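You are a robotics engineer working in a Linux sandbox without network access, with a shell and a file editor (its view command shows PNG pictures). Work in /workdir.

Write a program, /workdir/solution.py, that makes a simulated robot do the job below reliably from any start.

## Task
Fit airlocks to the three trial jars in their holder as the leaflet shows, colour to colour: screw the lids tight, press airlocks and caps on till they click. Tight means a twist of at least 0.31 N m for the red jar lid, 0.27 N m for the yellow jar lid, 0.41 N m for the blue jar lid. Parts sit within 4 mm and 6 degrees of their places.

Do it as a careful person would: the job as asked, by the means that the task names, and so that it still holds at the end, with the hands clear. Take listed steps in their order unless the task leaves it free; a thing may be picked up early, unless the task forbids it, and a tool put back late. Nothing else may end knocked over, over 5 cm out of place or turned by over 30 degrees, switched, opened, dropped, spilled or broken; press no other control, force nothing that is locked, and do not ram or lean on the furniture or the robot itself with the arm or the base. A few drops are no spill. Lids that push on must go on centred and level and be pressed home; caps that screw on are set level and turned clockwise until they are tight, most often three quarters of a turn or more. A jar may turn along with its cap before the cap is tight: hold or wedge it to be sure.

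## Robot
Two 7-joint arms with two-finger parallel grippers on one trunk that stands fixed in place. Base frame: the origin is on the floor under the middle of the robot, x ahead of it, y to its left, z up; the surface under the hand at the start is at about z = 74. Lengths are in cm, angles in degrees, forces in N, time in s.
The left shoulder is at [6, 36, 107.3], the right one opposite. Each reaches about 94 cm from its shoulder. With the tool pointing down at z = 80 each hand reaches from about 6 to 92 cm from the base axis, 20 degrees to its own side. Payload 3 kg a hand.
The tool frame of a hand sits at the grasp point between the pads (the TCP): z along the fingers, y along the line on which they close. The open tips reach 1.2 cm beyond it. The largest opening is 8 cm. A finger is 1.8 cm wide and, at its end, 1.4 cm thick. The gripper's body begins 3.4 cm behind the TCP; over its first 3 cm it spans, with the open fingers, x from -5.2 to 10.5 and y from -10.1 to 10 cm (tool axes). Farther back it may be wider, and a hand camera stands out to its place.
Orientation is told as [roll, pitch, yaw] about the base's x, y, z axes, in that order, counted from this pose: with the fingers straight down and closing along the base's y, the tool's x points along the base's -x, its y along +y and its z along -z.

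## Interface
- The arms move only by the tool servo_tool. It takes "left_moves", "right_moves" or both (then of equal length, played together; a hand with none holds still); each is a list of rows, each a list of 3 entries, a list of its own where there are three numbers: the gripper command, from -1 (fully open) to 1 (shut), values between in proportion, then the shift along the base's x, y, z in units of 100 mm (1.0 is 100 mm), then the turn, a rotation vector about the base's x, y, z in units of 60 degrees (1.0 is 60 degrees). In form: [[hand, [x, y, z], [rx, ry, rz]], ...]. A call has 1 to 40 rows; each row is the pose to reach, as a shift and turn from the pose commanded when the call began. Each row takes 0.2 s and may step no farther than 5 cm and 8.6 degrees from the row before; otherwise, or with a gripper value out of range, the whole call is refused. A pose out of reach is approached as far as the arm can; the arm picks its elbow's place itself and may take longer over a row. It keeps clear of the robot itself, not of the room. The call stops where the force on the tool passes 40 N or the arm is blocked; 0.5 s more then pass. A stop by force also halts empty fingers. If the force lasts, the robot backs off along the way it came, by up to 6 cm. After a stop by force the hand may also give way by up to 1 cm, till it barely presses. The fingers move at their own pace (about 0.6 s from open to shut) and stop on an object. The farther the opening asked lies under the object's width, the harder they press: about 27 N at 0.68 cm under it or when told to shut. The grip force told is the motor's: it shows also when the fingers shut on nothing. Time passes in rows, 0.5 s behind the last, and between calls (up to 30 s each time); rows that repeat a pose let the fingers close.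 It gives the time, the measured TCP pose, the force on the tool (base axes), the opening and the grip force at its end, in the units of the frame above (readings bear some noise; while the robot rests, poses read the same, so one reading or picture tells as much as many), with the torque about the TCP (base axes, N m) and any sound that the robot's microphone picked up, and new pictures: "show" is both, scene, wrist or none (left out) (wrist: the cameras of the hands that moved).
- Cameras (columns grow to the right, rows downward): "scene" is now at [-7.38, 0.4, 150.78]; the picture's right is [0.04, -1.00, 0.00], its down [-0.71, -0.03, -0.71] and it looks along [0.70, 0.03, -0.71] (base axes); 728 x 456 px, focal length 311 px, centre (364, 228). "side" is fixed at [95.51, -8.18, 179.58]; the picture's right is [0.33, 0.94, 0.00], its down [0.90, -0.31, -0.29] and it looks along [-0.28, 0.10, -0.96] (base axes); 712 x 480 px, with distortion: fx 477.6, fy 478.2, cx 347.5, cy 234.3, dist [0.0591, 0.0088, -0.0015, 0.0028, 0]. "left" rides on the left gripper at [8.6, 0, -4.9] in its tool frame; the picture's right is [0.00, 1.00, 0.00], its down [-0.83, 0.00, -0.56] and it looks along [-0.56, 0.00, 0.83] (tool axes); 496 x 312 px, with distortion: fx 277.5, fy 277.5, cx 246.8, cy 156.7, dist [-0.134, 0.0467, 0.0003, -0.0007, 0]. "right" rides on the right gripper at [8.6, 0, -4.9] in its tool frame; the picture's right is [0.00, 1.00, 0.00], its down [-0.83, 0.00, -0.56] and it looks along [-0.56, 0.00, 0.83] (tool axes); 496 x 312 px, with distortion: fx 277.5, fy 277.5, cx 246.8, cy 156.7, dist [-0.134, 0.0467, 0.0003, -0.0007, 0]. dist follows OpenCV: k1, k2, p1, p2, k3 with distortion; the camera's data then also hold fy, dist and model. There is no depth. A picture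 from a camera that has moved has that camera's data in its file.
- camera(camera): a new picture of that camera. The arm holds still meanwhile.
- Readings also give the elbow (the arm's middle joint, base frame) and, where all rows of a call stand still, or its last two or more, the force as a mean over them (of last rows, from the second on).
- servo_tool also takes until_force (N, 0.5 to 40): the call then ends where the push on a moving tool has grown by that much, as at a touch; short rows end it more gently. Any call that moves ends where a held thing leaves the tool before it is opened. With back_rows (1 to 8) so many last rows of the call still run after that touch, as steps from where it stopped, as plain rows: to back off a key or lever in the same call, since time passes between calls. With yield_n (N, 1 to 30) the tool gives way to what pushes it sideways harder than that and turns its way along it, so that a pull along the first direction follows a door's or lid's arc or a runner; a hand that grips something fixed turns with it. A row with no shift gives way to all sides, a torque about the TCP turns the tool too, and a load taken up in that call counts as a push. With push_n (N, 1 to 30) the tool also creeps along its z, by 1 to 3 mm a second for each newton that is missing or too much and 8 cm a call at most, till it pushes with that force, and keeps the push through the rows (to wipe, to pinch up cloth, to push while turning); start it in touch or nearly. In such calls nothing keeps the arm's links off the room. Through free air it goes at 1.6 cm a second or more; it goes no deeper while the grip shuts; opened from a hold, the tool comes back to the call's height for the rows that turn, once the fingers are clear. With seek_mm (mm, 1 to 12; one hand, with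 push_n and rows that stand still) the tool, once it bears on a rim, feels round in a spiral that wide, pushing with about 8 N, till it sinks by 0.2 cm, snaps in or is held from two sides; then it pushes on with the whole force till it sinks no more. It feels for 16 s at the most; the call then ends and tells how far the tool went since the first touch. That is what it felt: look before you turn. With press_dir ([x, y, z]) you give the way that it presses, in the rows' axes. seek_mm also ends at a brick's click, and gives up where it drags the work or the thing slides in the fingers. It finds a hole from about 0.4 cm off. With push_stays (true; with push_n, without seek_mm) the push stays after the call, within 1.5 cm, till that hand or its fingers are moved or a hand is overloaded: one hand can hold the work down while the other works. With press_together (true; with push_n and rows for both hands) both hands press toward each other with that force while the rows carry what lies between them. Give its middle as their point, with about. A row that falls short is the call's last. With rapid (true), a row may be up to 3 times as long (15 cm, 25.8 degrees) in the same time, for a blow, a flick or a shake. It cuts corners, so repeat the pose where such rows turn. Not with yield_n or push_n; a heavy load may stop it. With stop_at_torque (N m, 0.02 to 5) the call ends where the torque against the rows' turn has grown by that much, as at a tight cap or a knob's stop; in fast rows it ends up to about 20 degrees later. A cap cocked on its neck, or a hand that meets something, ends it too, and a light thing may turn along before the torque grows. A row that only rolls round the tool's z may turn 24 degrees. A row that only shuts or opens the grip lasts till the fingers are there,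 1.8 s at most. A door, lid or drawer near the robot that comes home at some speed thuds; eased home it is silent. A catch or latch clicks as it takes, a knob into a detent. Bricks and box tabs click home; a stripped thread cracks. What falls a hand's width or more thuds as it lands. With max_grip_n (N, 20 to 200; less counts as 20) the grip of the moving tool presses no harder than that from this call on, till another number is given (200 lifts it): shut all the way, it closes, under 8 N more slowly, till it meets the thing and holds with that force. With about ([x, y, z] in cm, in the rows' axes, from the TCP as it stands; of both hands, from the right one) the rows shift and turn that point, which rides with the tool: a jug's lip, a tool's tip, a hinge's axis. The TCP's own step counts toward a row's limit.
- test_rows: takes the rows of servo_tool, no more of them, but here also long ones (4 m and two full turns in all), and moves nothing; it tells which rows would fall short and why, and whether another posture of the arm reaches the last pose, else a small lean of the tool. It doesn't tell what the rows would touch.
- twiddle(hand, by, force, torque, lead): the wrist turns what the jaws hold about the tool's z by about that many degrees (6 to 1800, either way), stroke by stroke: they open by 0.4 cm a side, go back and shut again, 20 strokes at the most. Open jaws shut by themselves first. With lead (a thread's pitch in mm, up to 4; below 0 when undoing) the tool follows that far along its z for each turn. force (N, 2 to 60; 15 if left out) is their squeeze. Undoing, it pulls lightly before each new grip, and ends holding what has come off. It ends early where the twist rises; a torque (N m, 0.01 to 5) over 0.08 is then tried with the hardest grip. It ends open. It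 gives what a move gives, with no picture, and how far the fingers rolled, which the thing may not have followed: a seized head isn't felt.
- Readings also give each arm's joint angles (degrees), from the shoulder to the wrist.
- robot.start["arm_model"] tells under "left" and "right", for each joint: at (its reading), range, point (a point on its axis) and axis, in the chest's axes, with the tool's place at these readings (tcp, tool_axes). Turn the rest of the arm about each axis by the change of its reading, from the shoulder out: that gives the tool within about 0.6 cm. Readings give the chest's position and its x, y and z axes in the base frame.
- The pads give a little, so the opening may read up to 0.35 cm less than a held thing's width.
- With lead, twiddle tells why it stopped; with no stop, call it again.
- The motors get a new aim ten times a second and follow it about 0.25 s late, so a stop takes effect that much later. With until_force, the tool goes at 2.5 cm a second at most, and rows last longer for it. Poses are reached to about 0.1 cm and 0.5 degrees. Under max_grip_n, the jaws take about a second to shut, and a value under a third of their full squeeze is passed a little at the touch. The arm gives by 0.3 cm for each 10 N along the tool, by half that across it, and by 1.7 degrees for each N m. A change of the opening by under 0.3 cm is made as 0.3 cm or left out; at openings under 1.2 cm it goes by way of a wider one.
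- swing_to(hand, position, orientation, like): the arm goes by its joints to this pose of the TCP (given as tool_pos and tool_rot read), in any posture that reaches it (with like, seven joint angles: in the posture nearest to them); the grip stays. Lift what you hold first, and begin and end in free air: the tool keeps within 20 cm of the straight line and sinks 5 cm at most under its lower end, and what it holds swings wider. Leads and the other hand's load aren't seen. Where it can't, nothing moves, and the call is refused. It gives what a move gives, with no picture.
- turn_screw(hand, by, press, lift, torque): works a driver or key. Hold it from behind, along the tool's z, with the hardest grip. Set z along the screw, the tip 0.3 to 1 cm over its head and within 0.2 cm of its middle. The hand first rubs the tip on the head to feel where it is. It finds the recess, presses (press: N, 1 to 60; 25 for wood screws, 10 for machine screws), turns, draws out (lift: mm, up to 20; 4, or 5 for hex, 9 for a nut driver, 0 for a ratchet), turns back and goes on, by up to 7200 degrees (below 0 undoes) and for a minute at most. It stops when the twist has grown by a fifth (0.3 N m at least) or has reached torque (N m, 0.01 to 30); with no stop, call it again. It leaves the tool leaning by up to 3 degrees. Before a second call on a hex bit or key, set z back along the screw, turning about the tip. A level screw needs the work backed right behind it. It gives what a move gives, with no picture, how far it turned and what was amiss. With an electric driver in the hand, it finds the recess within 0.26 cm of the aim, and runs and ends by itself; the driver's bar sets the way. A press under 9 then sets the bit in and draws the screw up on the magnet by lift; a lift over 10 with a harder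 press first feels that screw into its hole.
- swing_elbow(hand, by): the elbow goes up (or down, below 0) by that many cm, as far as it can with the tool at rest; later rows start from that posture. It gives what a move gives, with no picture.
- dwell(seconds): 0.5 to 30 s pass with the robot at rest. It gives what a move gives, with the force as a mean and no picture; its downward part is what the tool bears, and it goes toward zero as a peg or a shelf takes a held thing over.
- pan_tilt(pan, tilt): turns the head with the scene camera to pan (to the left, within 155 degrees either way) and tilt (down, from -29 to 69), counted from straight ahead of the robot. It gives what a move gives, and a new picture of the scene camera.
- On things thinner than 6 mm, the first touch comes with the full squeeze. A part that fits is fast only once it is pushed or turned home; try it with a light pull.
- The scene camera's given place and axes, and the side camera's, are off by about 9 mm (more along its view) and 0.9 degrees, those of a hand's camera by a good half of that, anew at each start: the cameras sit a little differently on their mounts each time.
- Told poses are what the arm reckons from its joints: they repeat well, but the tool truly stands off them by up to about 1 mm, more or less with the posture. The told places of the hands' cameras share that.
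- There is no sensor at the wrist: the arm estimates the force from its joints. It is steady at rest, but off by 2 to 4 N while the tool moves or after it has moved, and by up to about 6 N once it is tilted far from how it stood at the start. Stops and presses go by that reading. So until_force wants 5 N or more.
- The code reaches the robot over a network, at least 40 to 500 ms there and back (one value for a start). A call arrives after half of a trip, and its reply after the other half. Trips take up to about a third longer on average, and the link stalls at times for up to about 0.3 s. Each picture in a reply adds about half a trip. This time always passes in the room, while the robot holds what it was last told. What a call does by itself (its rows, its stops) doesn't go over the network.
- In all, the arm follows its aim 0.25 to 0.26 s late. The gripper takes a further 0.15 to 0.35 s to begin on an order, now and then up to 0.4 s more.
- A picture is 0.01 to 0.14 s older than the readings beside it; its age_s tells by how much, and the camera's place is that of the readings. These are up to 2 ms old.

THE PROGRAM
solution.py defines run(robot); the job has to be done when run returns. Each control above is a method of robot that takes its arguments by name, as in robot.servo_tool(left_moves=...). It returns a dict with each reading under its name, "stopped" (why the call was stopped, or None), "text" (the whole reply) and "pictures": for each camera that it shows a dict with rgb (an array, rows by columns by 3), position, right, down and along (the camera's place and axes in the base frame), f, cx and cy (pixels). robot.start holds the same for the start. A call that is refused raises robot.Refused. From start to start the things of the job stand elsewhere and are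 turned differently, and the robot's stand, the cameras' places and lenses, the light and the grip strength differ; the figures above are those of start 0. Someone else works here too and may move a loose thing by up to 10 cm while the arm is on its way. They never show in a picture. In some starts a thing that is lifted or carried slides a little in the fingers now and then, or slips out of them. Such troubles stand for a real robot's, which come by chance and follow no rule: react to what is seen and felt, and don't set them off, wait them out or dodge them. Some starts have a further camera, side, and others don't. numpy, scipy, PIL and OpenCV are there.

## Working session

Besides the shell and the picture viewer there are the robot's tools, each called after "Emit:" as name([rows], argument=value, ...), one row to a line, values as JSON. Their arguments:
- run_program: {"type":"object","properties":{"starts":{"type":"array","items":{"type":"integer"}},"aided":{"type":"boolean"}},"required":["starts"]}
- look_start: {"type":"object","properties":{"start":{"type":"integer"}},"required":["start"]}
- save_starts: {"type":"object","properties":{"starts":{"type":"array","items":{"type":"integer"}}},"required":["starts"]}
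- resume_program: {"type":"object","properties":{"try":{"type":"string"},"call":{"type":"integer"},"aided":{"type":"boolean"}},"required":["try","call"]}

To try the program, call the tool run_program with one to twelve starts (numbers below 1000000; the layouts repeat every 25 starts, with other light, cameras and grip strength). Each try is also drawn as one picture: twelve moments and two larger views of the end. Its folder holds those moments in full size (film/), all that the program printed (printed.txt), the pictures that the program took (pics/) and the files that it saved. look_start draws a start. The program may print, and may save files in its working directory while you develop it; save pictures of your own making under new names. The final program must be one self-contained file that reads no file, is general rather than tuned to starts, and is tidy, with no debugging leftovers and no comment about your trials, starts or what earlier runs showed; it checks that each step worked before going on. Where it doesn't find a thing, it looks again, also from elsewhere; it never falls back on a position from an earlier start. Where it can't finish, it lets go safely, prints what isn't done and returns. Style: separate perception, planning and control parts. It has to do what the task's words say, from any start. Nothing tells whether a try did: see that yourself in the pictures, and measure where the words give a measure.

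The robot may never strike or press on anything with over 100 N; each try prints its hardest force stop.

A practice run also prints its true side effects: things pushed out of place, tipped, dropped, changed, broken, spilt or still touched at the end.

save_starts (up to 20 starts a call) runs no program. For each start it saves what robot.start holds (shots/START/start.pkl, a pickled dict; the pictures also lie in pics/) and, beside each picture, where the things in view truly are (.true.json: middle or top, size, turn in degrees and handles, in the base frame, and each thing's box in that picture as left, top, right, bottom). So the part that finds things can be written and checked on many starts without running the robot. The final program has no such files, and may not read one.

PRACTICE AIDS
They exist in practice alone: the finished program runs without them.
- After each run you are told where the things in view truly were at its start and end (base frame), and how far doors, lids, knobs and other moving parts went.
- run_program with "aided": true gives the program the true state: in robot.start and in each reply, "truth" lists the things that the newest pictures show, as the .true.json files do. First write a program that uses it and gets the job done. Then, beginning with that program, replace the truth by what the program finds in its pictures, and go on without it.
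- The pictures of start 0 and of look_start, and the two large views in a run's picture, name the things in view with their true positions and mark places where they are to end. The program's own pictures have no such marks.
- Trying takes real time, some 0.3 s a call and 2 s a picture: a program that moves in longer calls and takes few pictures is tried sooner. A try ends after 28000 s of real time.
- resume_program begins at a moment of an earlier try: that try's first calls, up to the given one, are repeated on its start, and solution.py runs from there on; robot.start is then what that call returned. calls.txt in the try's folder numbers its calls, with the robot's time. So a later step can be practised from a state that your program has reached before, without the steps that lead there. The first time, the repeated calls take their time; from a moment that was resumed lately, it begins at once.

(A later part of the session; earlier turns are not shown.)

```bash
cd /workdir; ls; wc -l src/*.py
```

```text
__pycache__
build.sh
cal0.py
cal_s0.pkl
cam0.py
dev.py
devlib.py
dl.py
ex1.py
kin.py
kt.py
lg.sh
lib0.py
mock.py
mont.py
pics
prof.py
runs
shots
solution.py
src
src_018
start0
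sub.py
t1.py
t10.py
t11.py
t12.py
t13.py
t14.py
t15.py
t16.py
t17.py
t18.py
t2.py
t3.py
t4.py
t5.py
t6.py
t7.py
t8.py
t9.py
taps.py
tr.py
v
   88 src/0_base.py
  229 src/1_kit.py
  112 src/2_view.py
  150 src/3_fit.py
  312 src/4_see.py
  170 src/5_room.py
  260 src/6_plan.py
  151 src/7_control.py
  115 src/8_cell.py
  416 src/9_job.py
 2003 total
run017: seek_mm did NOT find grommet from 0.36/0.5/0.75 offset (16 s each) -> use vision + own tapping. Disturbance: yellow cap was moved 7.5cm while hand approached it.
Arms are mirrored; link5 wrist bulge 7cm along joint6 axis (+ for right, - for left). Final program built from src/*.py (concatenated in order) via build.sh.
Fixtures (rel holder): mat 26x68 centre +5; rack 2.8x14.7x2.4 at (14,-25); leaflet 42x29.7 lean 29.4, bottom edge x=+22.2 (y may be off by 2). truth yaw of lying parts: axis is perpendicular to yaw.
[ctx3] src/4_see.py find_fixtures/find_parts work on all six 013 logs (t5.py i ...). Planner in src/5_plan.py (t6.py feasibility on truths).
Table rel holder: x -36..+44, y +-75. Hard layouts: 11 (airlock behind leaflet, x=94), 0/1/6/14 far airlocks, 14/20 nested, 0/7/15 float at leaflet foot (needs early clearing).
```

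```bash
cd /workdir; cat src/0_base.py src/1_kit.py src/2_view.py
```

```text
"""Fits lids, airlocks, floats and caps to three trial jars in their holder.

Lengths are in cm, angles in degrees unless said otherwise, all in the robot's base frame.
The file runs from geometry and the kit's shapes over perception, planning and control to the job.
"""
import warnings
from collections import Counter
from contextlib import suppress
from copy import copy
from dataclasses import dataclass, field, replace
from functools import cache, cached_property, partial
from itertools import chain, pairwise, product

import cv2
import numpy as np
from scipy.spatial.transform import Rotation as Rot

# ======================================================================== geometry

X, Y, UP = np.eye(3)
TOOL_DOWN = np.diag([-1.0, 1.0, -1.0])
HALF_ROLL = np.diag([-1.0, -1.0, 1.0])


def unit(v):
    v = np.asarray(v, float)
    return v / np.linalg.norm(v, axis=-1, keepdims=True)


def orthonormal(m):
    u, _, vt = np.linalg.svd(m)
    return u @ vt


def turn(axis, degrees):
    """Rotation matrices about an axis."""
    return Rot.from_rotvec(np.multiply.outer(np.radians(degrees), axis)).as_matrix()


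def angle_between(a, b):
    return np.degrees(np.arccos(np.clip(np.sum(a * b, -1), -1, 1)))


def bearing(v):
    return np.degrees(np.arctan2(v[1], v[0]))


def shortest_turn(a, b):
    """The rotation that takes one direction to another."""
    return Rot.align_vectors([b], [a])[0].as_matrix()


def frame_along(axis):
    """Axes whose z is the given direction."""
    x = unit(np.cross(Y if abs(axis[1]) < 0.9 else X, axis))
    return np.column_stack([x, np.cross(axis, x), axis])


def tool_axes(heading, lean=0.0):
    """A tool that points down, its fingers leaning toward the heading, its camera behind them."""
    return turn(UP, heading) @ turn(Y, -lean) @ TOOL_DOWN


def directions(count, lowest=-1.0):
    """Evenly spread unit vectors, from straight up down to the given z."""
    k = np.arange(count)
    z = np.linspace(1, lowest, count)
    return np.column_stack([np.sqrt(1 - z * z) * np.cos(2.4 * k), np.sqrt(1 - z * z) * np.sin(2.4 * k), z])


def grid(*ranges):
    return np.stack(np.meshgrid(*ranges, indexing="ij"), -1).reshape(-1, len(ranges))


def corners(low, high):
    return grid(*zip(low, high)).astype(float)


def circles(profile, count=48):
    """Points on the circles (height, radius) round the z axis."""
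    a = np.arange(count) * 2 * np.pi / count
    return np.concatenate([np.column_stack([r * np.cos(a), r * np.sin(a), np.full(count, t)]) for t, r in profile])


def ramp(value, low, high):
    return np.clip((value - low) / (high - low), 0, 1)


# ======================================================================== shapes

@dataclass(eq=False)
class Shape:
    """Points on a thing's edges. Each is part of its outline when one of its two faces is seen."""
    point: np.ndarray
    tangent: np.ndarray
    faces: np.ndarray
    outward: np.ndarray
    tone: np.ndarray  # how the thing looks inside that edge; "any" for glass and for creases

    def __add__(self, other):
        return Shape(*(np.concatenate([a, b]) for a, b in zip(vars(self).values(), vars(other).values())))

    def __getitem__(self, index):
        return Shape(*(values[index] for values in vars(self).values()))

    def moved(self, shift):
        return replace(self, point=self.point + shift)

    def outline(self, centre, rots, eye):
        """For each of the rotations: its index, the outline's points, their normals and tones."""
        rays = ((eye - centre) @ rots)[:, None] - self.point
        seen = np.einsum("mnk,nfk->mnf", rays, self.faces) > 0
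        which, k = np.nonzero(seen[..., 0] != seen[..., 1])
        normal = unit(np.cross(self.tangent[k], rays[which, k]))
        normal *= np.where(np.sum(normal * self.outward[k], 1) < 0, -1, 1)[:, None]
        points, normal = np.einsum("nij,snj->sni", rots[which], np.stack([self.point[k], normal]))
        return which, points + centre, normal, self.tone[k]


def lathe(tone, profile, step=0.4, solid=True):
    """A convex round body from its profile of (height, radius); a sleeve where it isn't solid."""
    def spin(pair, a):
        return np.column_stack([pair[1] * np.cos(a), pair[1] * np.sin(a), np.full(len(a), pair[0])])

    profile = np.array(profile, float)
    slopes = np.diff(profile, axis=0)
    normals = np.vstack([[-solid, 0], unit(slopes[:, ::-1] * [-1, 1]), [solid, 0]])
    pieces = []
    for k, circle in enumerate(profile):
        a = np.linspace(0, 2 * np.pi, max(6, int(2 * np.pi * circle[1] / step)), endpoint=False)
        out = normals[k] + normals[k + 1] if solid else (2 * bool(k) - 1, 0)
        pieces.append((spin(circle, a), spin((0, 1), a + np.pi / 2),
                       np.stack([spin(normals[k], a), spin(normals[k + 1], a)], 1), spin(out, a)))
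    a, half = np.arange(32) * np.pi / 16, np.pi / 32
    for start, slope, normal in zip(profile, slopes, normals[1:]):
        count = int(np.hypot(*slope) / step)
        pieces += [(spin(start + slope * (j + 0.5) / count, a), spin(unit(slope), a),
                    np.stack([spin(normal, a - half), spin(normal, a + half)], 1), spin(normal, a))
                   for j in range(count)]
    point, *rest = map(np.concatenate, zip(*pieces))
    return Shape(point, *rest, np.full(len(point), tone, "U6"))


def crease(height, radius, step=0.4):
    """The rim of an end face: it shows all round wherever that face is seen."""
    point = circles([(height, radius)], int(2 * np.pi * radius / step))
    outward = point * [1, 1, 0] / radius
    faces = np.tile([np.sign(height) * UP, 0 * UP], (len(point), 1, 1))
    return Shape(point, np.cross(UP, outward), faces, outward, np.full(len(point), "any", "U6"))


def block(tone, size, step=1.0):
    """A box about its middle."""
    pieces = []
    for along, first, second in product(range(3), (-1, 1), (-1, 1)):
        tangent, a, b = np.roll(np.eye(3), -along, 0) * [[1], [first], [second]]
        count = max(1, int(size[along] / step))
        pieces += [(((k + 0.5) / count - 0.5) * size * tangent + (a + b) * size / 2, tangent, (a, b), a + b)
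                   for k in range(count)]
    return Shape(*map(np.array, zip(*pieces)), np.full(len(pieces), tone, "U6"))


@dataclass(eq=False)
class Thing:
    shape: Shape
    centre: np.ndarray
    rot: np.ndarray
    rating: float = 0.0

    def world(self, points):
        return points @ self.rot.T + self.centre

    def local(self, points):
        return (points - self.centre) @ self.rot


# ======================================================================== the kit

COLOURS = ("red", "yellow", "blue")
TIGHT = {"red": 0.31, "yellow": 0.27, "blue": 0.41}  # N m
TABLE = 74.0
MAT_SIZE = np.array([25.9, 67.9, 1.0])
HOLDER_SIZE = np.array([10.4, 29.0, 3.6])
RACK_SIZE = np.array([2.8, 14.6, 2.4])
LEAFLET_SIZE = np.array([0.2, 42.0, 29.7])
LEAFLET_LEAN, WALL_BEHIND_LEAFLET = 29.5, 13.5
HOLE_RADIUS, HOLE_DEPTH = 2.94, 2.6
HOLES = {c: np.array([0.7, y, 1.8]) for c, y in zip(COLOURS, (9.5, 0.0, -9.5))}  # in the holder's frame
DOT = -4.4 * X  # from a hole to its colour mark


def holder_shape():
    dots = (lathe(c, ((0, 0.9), (0.01, 0.9))).moved(hole + DOT) for c, hole in HOLES.items())
    return sum(dots, block("wood", HOLDER_SIZE))


@dataclass(frozen=True, eq=False)
class Kind:
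    """A round part. Profiles are (height over its middle, radius), as it stands when fitted."""
    name: str
    profile: tuple
    marks: tuple  # what shows of it: (tone, or None for its colour; profile; whether solid)
    rims: tuple
    patch: float  # the size of its coloured patch
    likely: float  # the rating from which it counts as seen
    anchor: float = 0.0  # the height at which that patch is centred

    @cache
    def shape(self, colour, step=0.4):
        first, *rest = (lathe(tone or colour, profile, step, solid) for tone, profile, solid in self.marks)
        return sum(rest + [crease(*rim, step) for rim in self.rims], first)

    @property
    def half(self):
        return self.profile[-1][0]

    @property
    def widest(self):
        return max(radius for _, radius in self.profile)

    def reach_down(self, axis_z):
        """How far its lowest point lies under its middle, by the z of its axis."""
        height, radius = np.transpose(self.profile)
        axis_z = np.asarray(axis_z)[..., None]
        return np.max(radius * np.sqrt(np.clip(1 - axis_z ** 2, 0, 1)) - height * axis_z, -1)


GLASS = ((-5.4, 2.5), (-5.1, 2.8), (3.0, 2.8), (4.0, 2.35), (5.4, 2.35))
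JAR = Kind("jar", GLASS, marks=((None, ((-0.88, 2.84), (1.68, 2.84)), False), ("any", GLASS, True)),
           rims=(), patch=3.5, likely=0.38, anchor=0.4)
LID = Kind("lid", ((-0.95, 2.75), (0.65, 2.75), (0.66, 0.95), (0.95, 0.95)),
           marks=((None, ((-0.85, 2.72), (0.54, 2.72)), True), ("black", ((0.63, 0.945), (0.93, 0.945)), True)),
           rims=((0.56, 2.7),), patch=4.5, likely=0.45)
AIRLOCK = Kind("airlock", ((-3.9, 0.45), (-2.2, 0.45), (-1.7, 1.65), (3.9, 1.65)),
               marks=((None, ((-3.85, 0.43), (-2.2, 0.43)), True),
                      (None, ((-2.2, 0.6), (-1.65, 1.63), (-1.5, 1.63)), True),
                      ("any", ((-2.2, 0.6), (-1.65, 1.63), (3.86, 1.63)), True)),
               rims=(), patch=1.8, likely=0.3, anchor=-1.9)
FLOAT = Kind("float", ((-1.65, 1.05), (1.65, 1.05)), marks=((None, ((-1.6, 1.06), (1.63, 1.06)), True),),
             rims=((1.63, 1.05), (-1.6, 1.02)), patch=1.8, likely=0.45)
CAP = Kind("cap", ((-0.6, 1.95), (0.6, 1.95)), marks=((None, ((-0.56, 1.93), (0.56, 1.93)), True),),
           rims=((0.57, 1.92),), patch=3.2, likely=0.45)
SEATS = {JAR: 2.8, LID: 8.0, AIRLOCK: 11.0, FLOAT: 12.2, CAP: 14.6}  # fitted middles, over the holder's top
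TOUCH = {JAR: 2.6, LID: 1.15, AIRLOCK: 1.85, FLOAT: 4.35, CAP: 0.9}  # how far over its seat a part meets a rim


@dataclass(eq=False)
class Part(Thing):
    kind: Kind = None
    colour: str = None

    @classmethod
    def at(cls, kind, colour, centre, axis):
        return cls(kind.shape(colour), np.array(centre, float), frame_along(unit(axis)), 0.0, kind, colour)

    @property
    def axis(self):
        return self.rot[:, 2]

    @property
    def seen(self):
        return self.rating > self.kind.likely

    def along(self, height):
        return self.centre + height * self.axis

    def distance(self, points):
        """How far the points lie outside of it; below 0 inside."""
        local = self.local(points)
        radius, height = np.hypot(local[..., 0], local[..., 1]), local[..., 2]
        near = np.inf
        for (low, first), (high, second) in pairwise(self.kind.profile):
            out, over = radius - max(first, second), np.maximum(low - height, height - high)
            near = np.minimum(near, np.where((out > 0) & (over > 0), np.hypot(out, over), np.maximum(out, over)))
        return near

    def hull(self, margin=0.0):
        return self.world(circles([(t + np.sign(t) * margin, r + margin) for t, r in self.kind.profile], 16))

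    def flipped(self):
        """End for end, with its colour in the same place."""
        return replace(self, centre=self.along(2 * self.kind.anchor), rot=self.rot * [1, -1, -1])

    def in_tool(self, position, rot):
        return replace(self, centre=(self.centre - position) @ rot, rot=rot.T @ self.rot)

    def in_world(self, position, rot):
        return replace(self, centre=rot @ self.centre + position, rot=rot @ self.rot)

    def __str__(self):
        return f"{self.colour} {self.kind.name}"


# ======================================================================== the hand

# Boxes (low corner, high corner) in the tool frame; a finger's y counts from its pad.
FINGER = np.array([[[-0.9, 0, 0.3], [0.9, 1.6, 1.2]], [[-0.9, 0, -0.9], [0.9, 2.0, 0.3]],
                   [[-1.1, 0, -3.4], [1.1, 2.6, -0.9]]])
PALM = np.array([[[-2.2, -10.1, -7.0], [2.2, 10.1, -3.4]], [[-3.2, -10.3, -14.5], [3.2, 10.3, -7.0]],
                 [[-5.3, -1.8, -7.6], [-2.2, 1.8, -4.0]], [[7.8, -1.5, -7.8], [11.1, 1.5, -4.2]],
                 [[2.2, -0.8, -8.2], [8.0, 0.8, -6.0]], [[-4.6, -4.6, -20.0], [4.6, 4.6, -10.5]]])
LENS, SIGHT = np.array([8.6, 0, -4.9]), unit([-0.56, 0, 0.83])


def finger_boxes(opening):
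    one = FINGER + opening / 2 * Y
    return np.concatenate([one, np.sort(one * [1, -1, 1], axis=1)])


def pad_shape(opening):
    """The tip and the back of each black pad, on the side that faces the camera."""
    tips = [((0.88, side * (opening / 2 + y), 0.93), Y, UP) for side in (-1, 1) for y in np.linspace(0.25, 0.7, 6)]
    backs = [((0.88, side * (opening / 2 + 0.92), z), UP, side * Y) for side in (-1, 1) for z in np.linspace(0, 0.7, 6)]
    point, tangent, outward = map(np.array, zip(*tips, *backs))
    return Shape(point, tangent, np.tile([X, 0 * X], (len(point), 1, 1)), outward, np.full(len(point), "black"))


# ======================================================================== perception: pictures

@dataclass
class Camera:
    """What a camera is found to differ by from its told data."""
    offset: np.ndarray = field(default_factory=lambda: np.zeros(6))  # shift and turn (radians), own axes
    cast: np.ndarray = field(default_factory=lambda: np.zeros(2))


class View:
    """One picture, with the geometry and the colour tones of its pixels."""

    def __init__(self, picture, camera, tool=None, opening=0.0):
        self.rgb, self.camera, self.tool, self.opening = picture["rgb"], camera, tool, opening
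        self.told_position = np.array(picture["position"], float)
        self.told_axes = orthonormal(np.array([picture["right"], picture["down"], picture["along"]]).T)
        self.focal = np.array([picture["f"], picture.get("fy", picture["f"])], float)
        self.middle = np.array([picture["cx"], picture["cy"]]) - 0.5
        self.dist = np.array(picture.get("dist", np.zeros(5)), float)
        self.smooth = cv2.GaussianBlur(self.rgb, (0, 0), 0.7)

    @property
    def position(self):
        return self.told_position + self.told_axes @ self.camera.offset[:3]

    @property
    def axes(self):
        return self.told_axes @ Rot.from_rotvec(self.camera.offset[3:]).as_matrix()

    def from_tool(self):
        """The same picture in the frame of the tool that carries its camera."""
        view, (position, rot) = copy(self), self.tool
        view.told_position, view.told_axes = (self.told_position - position) @ rot, rot.T @ self.told_axes
        view.tool = np.zeros(3), np.eye(3)
        return view

    def depth(self, points):
        return (points - self.position) @ self.axes[:, 2]

    def project(self, points):
        local = (points - self.position) @ self.axes
        x, y = np.moveaxis(np.clip(local[..., :2] / np.maximum(local[..., 2:], 1e-3), -3, 3), -1, 0)
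        k1, k2, p1, p2, k3 = self.dist
        r = x * x + y * y
        bend = 1 + r * (k1 + r * (k2 + r * k3))
        return self.middle + self.focal * np.stack([x * bend + 2 * p1 * x * y + p2 * (r + 2 * x * x),
                                                    y * bend + 2 * p2 * x * y + p1 * (r + 2 * y * y)], -1)

    def on_level(self, pixels, z):
        """Where the rays through the pixels meet a height."""
        flat = ((np.array(pixels, float) - self.middle) / self.focal).reshape(-1, 1, 2)
        flat = cv2.undistortPointsIter(flat, np.eye(3), self.dist, None, None, (3, 20, 1e-8)).reshape(-1, 2)
        rays = np.column_stack([flat, np.ones(len(flat))]) @ self.axes.T
        return self.position + rays * ((z - self.position[2]) / np.minimum(rays[:, 2], -1e-3))[:, None]

    def shows(self, points):
        return self.sample(self.clear, self.project(points)) > 0.5

    def mask(self, hulls):
        """The pixels that the convex hulls of some point sets cover."""
        image = np.zeros(self.rgb.shape[:2], np.uint8)
        for points in hulls:
            if self.depth(points).min() > 0.5:
                cv2.fillConvexPoly(image, cv2.convexHull(np.int32(self.project(points) + 0.5)), 255)
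        return image

    def without(self, hulls):
        """The same picture with the pixels of some things left out."""
        view = copy(self)
        view.tones, view.clear = self.tones, self.clear & ~self.mask(hulls)
        return view

    @cached_property
    def clear(self):
        """The pixels that the hand's own fingers leave free."""
        boxes = finger_boxes(self.opening) if self.tool else ()
        image = 255 - self.mask(corners(*box) @ self.tool[1].T + self.tool[0] for box in boxes)
        image[[0, -1]] = image[:, [0, -1]] = 0
        return cv2.erode(image, np.ones((5, 5), np.uint8))

    @staticmethod
    def sample(image, pixels):
        """Values of a byte image at any array of pixels, from 0 to 1."""
        flat = np.float32(pixels).reshape(-1, 2)
        rows = np.resize(flat, (len(flat) // 1000 + 1, min(len(flat), 1000), 2)) if len(flat) else np.zeros((1, 1, 2), "f")
        values = cv2.remap(image, rows, None, cv2.INTER_LINEAR).reshape(-1, *image.shape[2:])[:len(flat)]
        return values.reshape(*pixels.shape[:-1], *image.shape[2:]) / np.float32(255)

    def chroma(self):
        """Log red over green, log blue over green, and log brightness."""
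        red, green, blue = cv2.split(np.log(cv2.GaussianBlur(np.float32(self.rgb), (0, 0), 1.0) + 4))
        return red - green - self.camera.cast[0], blue - green - self.camera.cast[1], (red + green + blue) / 3

    @cached_property
    def tones(self):
        """How much each pixel looks like each tone."""
        u, v, light = self.chroma()
        grey = ramp(np.hypot(u, v + 0.04), 0.3, 0.14)
        light = light - np.log(np.clip(np.percentile(self.smooth[::4, ::4, 1], 70), 80, 140))
        tones = {
            "red": ramp(u - np.abs(v), 0.1, 0.6),
            "yellow": ramp(-v - 2.2 * np.abs(u), 0.12, 0.55) * ramp(u - 0.15 * v, 0.17, 0.24),
            "blue": ramp(v - 0.6 * np.abs(u), 0.06, 0.22),
            "wood": ramp(u, 0.1, 0.2) * ramp(-v - u, -0.05, 0.1) * ramp(-v - 2.2 * u, 0.45, 0.2),
            "warm": ramp(u - v, 0.2, 0.32),
            "white": grey * ramp(light, -0.7, 0.4),
            "mat": grey * ramp(light, 0.0, -0.3),
            "black": ramp(light, -0.4, -1.3) * ramp(np.hypot(u, v), 0.9, 0.5),
        }
        return {name: np.uint8(255 * value) for name, value in tones.items()}
```

```bash
cd /workdir; cat src/3_fit.py src/4_see.py
```

```text
# ======================================================================== perception: fitting shapes

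@dataclass
class Match:
    """A thing's outline in one view, and where the picture's edges lie from it."""
    point: np.ndarray
    normal: np.ndarray
    offset: np.ndarray
    weight: np.ndarray
    pixel: np.ndarray  # cm to a pixel


def match_edges(thing, view, reach):
    _, point, normal, tone = thing.shape.outline(thing.centre, thing.rot[None], view.position)
    shown = view.shows(point)
    if shown.sum() < 6:
        return None
    point, normal, tone = point[shown], normal[shown], tone[shown]
    pixel = view.depth(point) / view.focal[0]
    span = int(np.clip(2 * reach / pixel.mean(), 4, 120))
    steps = np.arange(-span - 4, span + 5) / 2
    start = view.project(point)
    at = start[:, None] + (view.project(point + normal * pixel[:, None]) - start)[:, None] * steps[:, None]
    rgb, inside = view.sample(view.smooth, at), np.zeros(at.shape[:2])
    inside[tone == "any"] = -0.1 * steps
    for name in set(tone) - {"any"}:
        inside[tone == name] = view.sample(view.tones[name], at[tone == name])
    change = np.linalg.norm(rgb[:, 5:-3] - rgb[:, 3:-5], axis=2)
    gate = np.clip(inside[:, :-8] - inside[:, 8:], 0, 1) * view.sample(view.clear, at[:, 4:-4])
    rows, steps = np.arange(len(point)), steps[4:-4]
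    best = np.argmax((change * np.sqrt(gate) * np.exp(-2 * (steps / span) ** 2))[:, 1:-1], 1) + 1
    for _ in range(2):
        best = np.clip(best + np.argmax([change[rows, best + k] for k in (-1, 0, 1)], 0) - 1, 1, len(steps) - 2)
    before, peak, after = (change[rows, best + k] for k in (-1, 0, 1))
    shift = np.clip(0.25 * (after - before) / np.maximum(2 * peak - before - after, 1e-6), -0.5, 0.5)
    weight = ramp(gate[rows, best], 0.04, 0.25) * ramp(peak, 0.008, 0.03)
    return Match(point, normal, (steps[best] + shift) * pixel, weight, pixel)


def belief(shift=5.0, tilt=30.0, axes=np.eye(3)):
    """How firmly a pose is held, from its doubt along and about the given axes."""
    firm = 1 / np.r_[np.broadcast_to(shift, 3), np.radians(np.broadcast_to(tilt, 3))]
    return firm[:, None] * np.kron(np.eye(2), axes.T)


def fit(items, reaches, cameras=()):
    """Moves things, and cameras on their mounts, till the outlines lie on the pictures' edges.

    Each item is (thing, the views of it, the belief in its present pose).
    """
    things = [thing for thing, _, _ in items]
    starts = [(thing.centre, thing.rot) for thing in things]
    size = 6 * (len(things) + len(cameras))
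    slot = {id(item): slice(6 * k, 6 * k + 6) for k, item in enumerate([*things, *cameras])}
    for reach in reaches:
        held, drift = np.zeros((size, size)), np.zeros(size)
        for (thing, _, firm), (centre, rot) in zip(items, starts):
            at = slot[id(thing)]
            held[at, at] = firm
            drift[at] = np.r_[thing.centre - centre, Rot.from_matrix(thing.rot @ rot.T).as_rotvec()]
        for camera in cameras:
            at = slot[id(camera)]
            held[at, at], drift[at] = belief(0.5, 0.5), camera.offset
        rows, offsets, weights, scales = [], [], [], []
        for thing, view in ((thing, view) for thing, views, _ in items for view in views):
            edges = match_edges(thing, view, reach)
            if edges is None:
                continue
            row = np.zeros((len(edges.point), size))
            row[:, slot[id(thing)]] = np.c_[edges.normal, np.cross(edges.point - thing.centre, edges.normal)]
            if id(view.camera) in slot:
                lever = np.cross(edges.point - view.position, edges.normal)
                row[:, slot[id(view.camera)]] = -np.c_[edges.normal @ view.axes, lever @ view.axes]
            doubt = 0.03 + 0.6 * edges.pixel
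            rows.append(row)
            offsets.append(edges.offset)
            weights.append(edges.weight * min(1, 30 / len(row)) / doubt ** 2)
            scales.append(np.maximum(doubt, reach / 4))
        if not rows:
            return
        rows, offsets, weights, scales = map(np.concatenate, (rows, offsets, weights, scales))
        step = np.zeros(size)
        for loose in (4, 2, 1, 1):
            robust = weights / (1 + ((offsets - rows @ step) / (loose * scales)) ** 2) ** 2
            step = np.linalg.solve((rows.T * robust) @ rows + held.T @ held,
                                   rows.T @ (robust * offsets) - held.T @ held @ drift)
        for thing in things:
            move = step[slot[id(thing)]]
            thing.centre, thing.rot = thing.centre + move[:3], Rot.from_rotvec(move[3:]).as_matrix() @ thing.rot
        for camera in cameras:
            camera.offset = camera.offset + step[slot[id(camera)]]


def rate(thing, views):
    """The share of a thing's outline that lies on edges, in the views that show it best."""
    shares, counts = [], []
    for view in views:
        edges = match_edges(thing, view, 0.25)
        if edges is not None:
            near = np.exp(-0.5 * (edges.offset / (0.07 + 0.6 * edges.pixel)) ** 2)
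            shares.append(np.mean(edges.weight * near))
            counts.append(len(near))
    if not shares:
        return 0.0
    weight = np.array(counts) * (0.2 + np.array(shares))
    return float(np.average(shares, weights=weight) * weight.sum() / (weight.sum() + 3))


def vote(views, tone, points, window=0.0):
    """How much the surroundings of the points have a tone, over the views that show them; and their number."""
    total, count = np.zeros(len(points)), np.zeros(len(points))
    for view in views:
        pixels = view.project(points)
        shown = view.sample(view.clear, pixels) > 0.5
        if shown.any():
            size = int(window * view.focal[0] / np.median(view.depth(points[shown]))) | 1
            total += shown * view.sample(cv2.blur(view.tones[tone] & view.clear, (size, size)), pixels)
            count += shown
    return total / (count + 0.3), count


def peaks(points, values, least, apart, count):
    """The points with the highest values, no two of them close together."""
    found, values = [], values.copy()
    while len(found) < count and len(values) and values.max() > least:
        found.append(points[values.argmax()])
        values[np.linalg.norm(points - found[-1], axis=1) < apart] = -np.inf
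    return found


def contrast(shape, rots, centres, views, gap):
    """For each centre and rotation, how much more of its tone lies just inside the outline than outside."""
    middle = centres.mean(0)
    total, count = np.zeros((len(centres), len(rots))), np.full(len(rots), 8.0)
    for view in views:
        which, point, normal, tone = shape.outline(middle, rots, view.position)
        shown = view.shows(point)
        shifts = np.float32(view.project(centres) - view.project(middle))[:, None]
        count += np.bincount(which[shown], minlength=len(rots))
        for name in set(tone[shown]):
            use = shown & (tone == name)
            image = view.smooth if name == "any" else view.tones[name]
            inside, outside = (view.sample(image, shifts + np.float32(view.project(point[use] + side * normal[use])))
                               for side in (-gap, gap))
            gain = 0.5 * ramp(np.abs(inside - outside).sum(-1), 0.03, 0.2) if name == "any" else inside - outside
            present, first = np.unique(which[use], return_index=True)
            total[:, present] += np.add.reduceat(gain, first, axis=1)
    return total / count


# ======================================================================== perception: finding things

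LEVEL = dict(shift=(5, 5, 0.002), tilt=(0.01, 0.01, 20))
SEATED = dict(shift=(0.2, 0.2, 0.02), tilt=0.4)
LIKELY, SURE = 0.33, 0.58  # ratings
HOLLOW = 0.4  # the hollowness from which a float's end is its open one
SEED_HEIGHTS = {CAP: (0.8, 1.8), LID: (1.2, 2.2), JAR: (2.8, 3.8), AIRLOCK: (1.6, 2.6, 3.4), FLOAT: (1.0, 1.8, 2.6)}


def upright_rots(low, high, step):
    return turn(UP, np.arange(low, high + 1e-6, step))


def best_pose(shape, rots, centres, views, gap):
    scores = contrast(shape, rots, centres, views, gap)
    k, m = np.unravel_index(scores.argmax(), scores.shape)
    return Thing(shape, centres[k], rots[m], scores[k, m])


def find_fixture(views, tone, size, height, area, rots, window):
    """A box that stands on the table with its middle at a height, somewhere in an area."""
    shape, coarse = block(tone, size), block(tone, size, min(max(size) / 12, 2.0))
    points = np.c_[area, np.full(len(area), height)]
    around = grid(np.arange(-5, 5.1), np.arange(-5, 5.1), [0])
    found = []
    for seed in peaks(points, vote(views, tone, points, window)[0], 0.25, 7, 6):
        thing = best_pose(coarse, rots, seed + around, views, 1.0)
        thing.shape = shape
        fit([(thing, views, belief(**LEVEL))], (3, 2, 1, 0.5, 0.3))
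        thing.rating = rate(thing, views)
        found.append(thing)
    return max(found, key=lambda thing: thing.rating, default=None)


def measure_cast(camera, views, holder):
    """Sets a camera's colour cast from the grey mat round the holder."""
    points = holder.world(grid(np.arange(-6, 16), np.arange(-29, 30), [-HOLDER_SIZE[2] / 2]))
    points = points[np.any(np.abs(holder.local(points)) > HOLDER_SIZE / 2 + 4, 1)]
    samples = []
    for view in views:
        columns, rows = np.int32(view.project(points[view.shows(points)])).T
        samples.append(np.stack(view.chroma()[:2], -1)[rows, columns])
        vars(view).pop("tones", None)
    camera.cast = np.clip(camera.cast + np.median(np.concatenate(samples), 0), -0.25, 0.25)


def calibrate(holder, views):
    """Finds the holder's exact pose and how the hands' cameras sit, from the holder and the fingers."""
    cameras = list({id(view.camera): view.camera for view in views}.values())
    for camera in cameras:
        camera.offset = np.zeros(6)
        measure_cast(camera, [view for view in views if view.camera is camera], holder)
    fit([(holder, views, belief(**LEVEL))], (4, 2))
    close = [view.from_tool() for view in views]
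    for view in close:
        view.clear = np.full_like(view.rgb[..., 0], 255)
    shape = holder_shape()
    holder.shape = shape[shape.point[:, 2] > HOLDER_SIZE[2] / 2 - 0.01]
    pads = Thing(pad_shape(views[0].opening), np.zeros(3), np.eye(3))
    fit([(holder, views, belief(**LEVEL))], (1.5, 1, 0.6, 0.4), cameras)
    fit([(holder, views, belief(**LEVEL)), (pads, close, belief(1e-4, 1e-3))], (0.35, 0.25, 0.2), cameras)
    for view in views:
        vars(view).pop("clear", None)
    holder.rating = rate(holder, views)


def find_mat(views, holder):
    """The dark mat that the holder stands on."""
    steps = np.arange(-50, 50, 0.5)
    points = holder.centre + grid(steps, steps, [-HOLDER_SIZE[2] / 2])
    dark = np.uint8(vote(views, "mat", points)[0] > 0.35).reshape(len(steps), -1).T
    dark = cv2.morphologyEx(cv2.morphologyEx(dark, cv2.MORPH_CLOSE, np.ones((7, 7))), cv2.MORPH_OPEN, np.ones((5, 5)))
    patches = cv2.findContours(dark, cv2.RETR_EXTERNAL, cv2.CHAIN_APPROX_SIMPLE)[0]
    if not patches:
        return None
    middle, (width, length), angle = cv2.minAreaRect(max(patches, key=cv2.contourArea))
    centre = np.r_[holder.centre[:2] + np.array(middle) / 2 + steps[0], TABLE + MAT_SIZE[2] / 2]
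    mat = Thing(block("mat", MAT_SIZE), centre, turn(UP, angle + 90 * (width > length)))
    fit([(mat, views, belief(**LEVEL))], (4, 2, 1, 0.5, 0.3))
    mat.rating = rate(mat, views)
    return mat


@dataclass
class Bench:
    """What is known of the workplace."""
    holder: Thing
    mat: Thing
    rack: Thing
    leaflet: Thing
    loose: list = field(default_factory=list)
    stacks: dict = field(default_factory=lambda: {colour: [] for colour in COLOURS})

    @property
    def parts(self):
        return sum(self.stacks.values(), self.loose)

    def seat(self, kind, colour):
        """A part as it will stand once it is fitted to the stack of a colour."""
        hole, stack = self.holder.world(HOLES[colour]), self.stacks[colour]
        middle = stack[0].centre if stack else hole
        return Part.at(kind, "white" if kind is FLOAT else colour, np.r_[middle[:2], hole[2] + SEATS[kind]], UP)

    def floors(self, point, doubt=0.0):
        """The heights of what a thing near a point may lie on."""
        mat, holder = (np.min(size[:2] / 2 - np.abs(thing.local(point)[:2]))
                       for thing, size in ((self.mat, MAT_SIZE), (self.holder, HOLDER_SIZE)))
        levels = TABLE + np.cumsum([0, MAT_SIZE[2], HOLDER_SIZE[2]])
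        return levels[[mat < doubt, mat >= -doubt and holder < doubt, holder >= -doubt]]

    def free(self, points, parts):
        """Which points lie in no fixture and none of the parts, and not behind the leaflet."""
        sheet = self.leaflet.local(points)
        free = (sheet[:, 0] < -0.6) | (np.abs(sheet[:, 1]) > LEAFLET_SIZE[1] / 2 + 0.3)
        free &= np.any(np.abs(self.holder.local(points)) > HOLDER_SIZE / 2 + 0.2, 1)
        for part in parts:
            free &= part.distance(points) > 0.6
        return free


def find_fixtures(views, holder):
    """The bench, or None if one of its fixtures isn't made out."""
    area = holder.centre + grid(np.arange(-25, 45), np.arange(-50, 50), [0])
    area = area[np.any(np.abs(holder.local(area)) > HOLDER_SIZE / 2 + 3, 1), :2]
    rack = find_fixture(views, "wood", RACK_SIZE, TABLE + 2.2, area, upright_rots(-90, 90, 10), 2.5)
    leaning = upright_rots(-45, 45, 5) @ turn(Y, LEAFLET_LEAN)
    leaflet = find_fixture(views, "white", LEAFLET_SIZE, TABLE + 13.05, area, leaning, 15)
    fixtures = find_mat(views, holder), rack, leaflet
    return Bench(holder, *fixtures) if all(thing and thing.rating > 0.3 for thing in fixtures) else None


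def nearest_views(views, point, count=8):
    showing = [view for view in views if view.shows(point[None])[0]]
    return sorted(showing, key=lambda view: np.linalg.norm(view.position - point))[:count]


def rests(kind, bench, point):
    """The ways to rest flat near a point: (rotations, height of the middle)."""
    ways = []
    for floor in bench.floors(point, 1.5):
        ways.append((np.eye(3)[None], floor + kind.half))
        if kind.half > kind.widest:
            ways.append((upright_rots(0, 350, 10) @ turn(Y, 90), floor + kind.widest))
    if kind is AIRLOCK:
        ways[0] = np.eye(3)[None], TABLE + 5.3  # it stands only with its stem in the rack
    return [(rots, z) for rots, z in ways if kind is JAR or abs(z + kind.anchor * rots[0, 2, 2] - point[2]) < 2.2]


def guess_poses(kind, colour, seed, bench, views):
    """Likely poses of a part whose colour lies at the seed, each with the belief in it."""
    shape, guesses = kind.shape(colour, 0.7).moved(-kind.anchor * UP), []
    for rots, z in rests(kind, bench, seed):
        centres = grid(*(seed[:2, None] + np.linspace(-1, 1, 9) * (2.4 if kind is JAR else 1.2)), [z + kind.anchor * rots[0, 2, 2]])
        guesses.append((best_pose(shape, rots, centres, views, 0.3), belief((1, 1, 0.01), (0.05, 0.05, 20))))
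    axes = directions(240, -0.45) if kind is AIRLOCK else directions(80, 0)
    rots, centres = np.array([frame_along(axis) for axis in axes]), seed + grid(*[[-0.6, 0, 0.6]] * 3)
    lowest = centres[:, 2:] - kind.anchor * axes[:, 2] - kind.reach_down(axes[:, 2])
    floors = bench.floors(seed, kind.half + 2)
    scores = contrast(shape, rots, centres, views, 0.3) - 0.15 * np.abs(lowest - np.clip(lowest, floors[0], floors[-1]))
    for axis in peaks(axes, scores.max(0), -1, 0.6, 3 if kind is AIRLOCK else 1):
        k = np.argmax(axes @ axis)
        guesses.append((Thing(shape, centres[scores[:, k].argmax()], rots[k]), belief(1, 15)))
    guesses = [(Part.at(kind, colour, pose.centre - kind.anchor * pose.rot[:, 2], pose.rot[:, 2]), firm)
               for pose, firm in guesses]
    return guesses + [(part.flipped(), firm) for part, firm in guesses if kind is JAR and part.axis[2] < 0.5]


def explain(kind, colour, seed, bench, views):
    """Poses that might explain the pictures at a seed. Those that float or sink are rated down."""
    views = nearest_views(views, seed)
    for part, firm in guess_poses(kind, colour, seed, bench, views):
        fit([(part, views, firm)], (0.8, 0.5, 0.35, 0.25))
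        lowest = part.centre[2] - kind.reach_down(part.axis[2])
        gap = min(abs(lowest - floor) for floor in bench.floors(part.centre, kind.half + 1))
        part.rating = rate(part, views) - (0 if firm[2, 2] > 10 else 0.03 + min(0.15 * gap, 0.12))
        yield part


def candidates(bench, views, kind, colour, count, area):
    """Poses for parts of one sort, from the patches of their colour that no known part accounts for."""
    points = np.concatenate([np.c_[area, np.full(len(area), TABLE + z)] for z in SEED_HEIGHTS[kind]])
    points[np.all(np.abs(bench.holder.local(points)[:, :2]) < HOLDER_SIZE[:2] / 2, 1), 2] += HOLDER_SIZE[2]
    points = points[bench.free(points, bench.parts)]
    known = [part.hull(0.3) for part in bench.parts if part.colour == colour]
    known += [bench.holder.world(hole + DOT + circles([(0, 1.2)])) for hole in HOLES.values()]
    rest = [view.without(known) for view in views]
    inner, shown = vote(rest, colour, points, kind.patch)
    patch = (inner - vote(rest, colour, points, 2.2 * kind.patch)[0]) * (shown >= 2)
    found = []
    for seed in peaks(points, patch, 0.03, 2.5, 3 * count + 3):
        sure = [part for part in found if part.rating > SURE]
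        if len(peaks(np.array([part.centre for part in sure]), np.ones(len(sure)), 0, 2, count)) == count:
            break
        if bench.free(seed[None], sure)[0]:
            found += explain(kind, colour, seed, bench, rest)
    return found


def find_parts(bench, views, wanted, area):
    """The parts of the wanted (kind, colour)s that lie in an area; they are added to the bench."""
    missing, found = list(wanted), []
    for kind in SEED_HEIGHTS:
        colours = [colour for sort, colour in wanted if sort is kind]
        pool = [part for colour in dict.fromkeys(colours)
                for part in candidates(bench, views, kind, colour, colours.count(colour), area)]
        for part in sorted(pool, key=lambda part: -part.rating):
            apart = all(other.distance(part.along(kind.half / 4)) > 0.3 for other in bench.parts)
            if (kind, part.colour) in missing and part.seen and apart and bench.free(part.centre[None], [])[0]:
                missing.remove((kind, part.colour))
                found.append(part)
                bench.loose.append(part)
    return found


def best_fit(trials, views):
    """The best fit of several (start, belief in it); an earlier one wins a near tie."""
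    best = None
    for start, firm in trials:
        part = replace(start)
        fit([(part, views, firm)], (0.8, 0.5, 0.35, 0.25))
        part.rating = rate(part, views)
        if best is None or part.rating > best.rating + 0.05:
            best = part
    return best


def see_resting(part, view):
    """A part on the bench, as a close view shows it."""
    starts = [replace(part, centre=part.centre + shift) for shift in (0 * X, X, -X, Y, -Y)]
    if part.kind in (JAR, AIRLOCK) and abs(part.axis[2]) < 0.7:
        starts.append(part.flipped())
    trials = [(start, belief((0.5, 0.5, 0.04), (1, 1, 10))) for start in starts]
    return best_fit(trials + [(part, belief(0.5, 8))], [view])


def see_held(held, view):
    """A part between the fingers, in the tool's frame. It may have slid or swung since it was last seen."""
    down = unit(-view.tool[1][2] * [1, 0, 1] + 1e-6)
    starts = [replace(held, centre=turn(Y, swing) @ held.centre + slide * down, rot=turn(Y, swing) @ held.rot)
              for slide, swing in product((0, 0.7, 1.4, -0.7), (0, -12, 12, -28, 28))]
    trials = [(start, belief((0.5, 0.04, 0.5), (0.7, 8, 0.7))) for start in starts]
    return best_fit([(held, belief((0.12, 0.03, 0.1), (0.7, 1.5, 0.7)))] + trials, [view.from_tool()])


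def see_fitted(part, views):
    """A part of a stack, where it should sit."""
    return best_fit([(part, belief(**SEATED))], nearest_views(views, part.centre))


def follow_base(bench, colour, view):
    """Updates what the next part of a stack goes on. False if the view shows that it isn't there."""
    stack = bench.stacks[colour]
    base, firm = bench.holder, belief((0.1, 0.1, 0.002), (0.01, 0.01, 0.2))
    if stack:
        parts = [part for part in stack if part.kind in (LID, AIRLOCK)] or stack
        first, *rest = (part.shape.moved(part.centre - stack[0].centre) for part in parts)
        base, sight = Thing(sum(rest, first), stack[0].centre, np.eye(3)), unit(parts[0].centre - view.position)
        doubt, steep = 0.15 if rest else 0.3, np.clip(-1.5 * sight[2], 0.2, 1)  # a flat view tells little of distance
        firm = belief((steep * doubt, doubt, 0.02), 0.4, turn(UP, bearing(sight)))
    if view.shows(base.world(base.shape.point)).mean() < 0.2:
        return True
    seen = best_fit([(base, firm)], [view])
    if seen.rating > LIKELY:
        for thing in stack or [base]:
            thing.centre = np.r_[seen.centre[:2], thing.centre[2]]
    return seen.rating > 0.2


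def hollowness(part, view, end):
    """How much one end (1 or -1) of a float differs inside from its rim; None if the view doesn't show it well."""
    rim, inside = (part.world(circles([(end * FLOAT.half, radius)], 24)) for radius in (0.95, 0.55))
    shown = view.shows(rim) & view.shows(inside)
    if end * part.axis @ unit(view.position - part.along(end * FLOAT.half)) < 0.4 or shown.sum() < 10:
        return None
    rim, inside = (view.sample(view.smooth, view.project(points[shown])).mean(1) + 0.02 for points in (rim, inside))
    return float(np.mean(np.abs(np.log(rim / inside))))


def closed_end_up(part, view):
    """A float with its axis toward its closed end; None where a close view shows neither end."""
    for end in (1, -1):
        hollow = hollowness(part, view, end)
        if hollow is not None:
            return part.flipped() if (hollow > HOLLOW) == (end > 0) else part
    return None


def follow_holder(bench, guess, views):
    """Finds the holder anew near a guess and takes the stacks along."""
    old, holder = bench.holder, replace(bench.holder, centre=guess.centre, rot=guess.rot)
    fit([(holder, views, belief(**LEVEL))], (3, 1.5, 0.6, 0.3))
    if rate(holder, views) > LIKELY:
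        bench.holder = holder
        for part in sum(bench.stacks.values(), []):
            part.centre = holder.world(old.local(part.centre))


def review_stack(bench, colour, views):
    """Strikes off the parts that have left a stack, and looks whether its next part has been left on it."""
    stack = bench.stacks[colour]
    if len(nearest_views(views, bench.seat(LID, colour).centre)) < 3:
        return
    while stack and not see_fitted(stack[-1], views).seen:
        stack.pop()
    for kind in list(SEATS)[len(stack):][:1]:
        seat = bench.seat(kind, colour)
        perched = [(replace(seat, centre=seat.along(share * TOUCH[kind]), rot=turn(UP, heading) @ turn(Y, lean)),
                    belief(0.6, 10)) for share in (0.4, 1) for heading, lean in ((0, 0), (0, 15), (120, 15), (240, 15))]
        part = best_fit([(seat, belief(**SEATED))] + perched, nearest_views(views, seat.centre, 5))
        if part.rating > kind.likely + 0.08 and bench.free(part.centre[None], bench.loose)[0]:
            home = kind in (JAR, FLOAT) and np.linalg.norm(part.centre - seat.centre) < 0.5
            (stack if home else bench.loose).append(seat if home else part)
```

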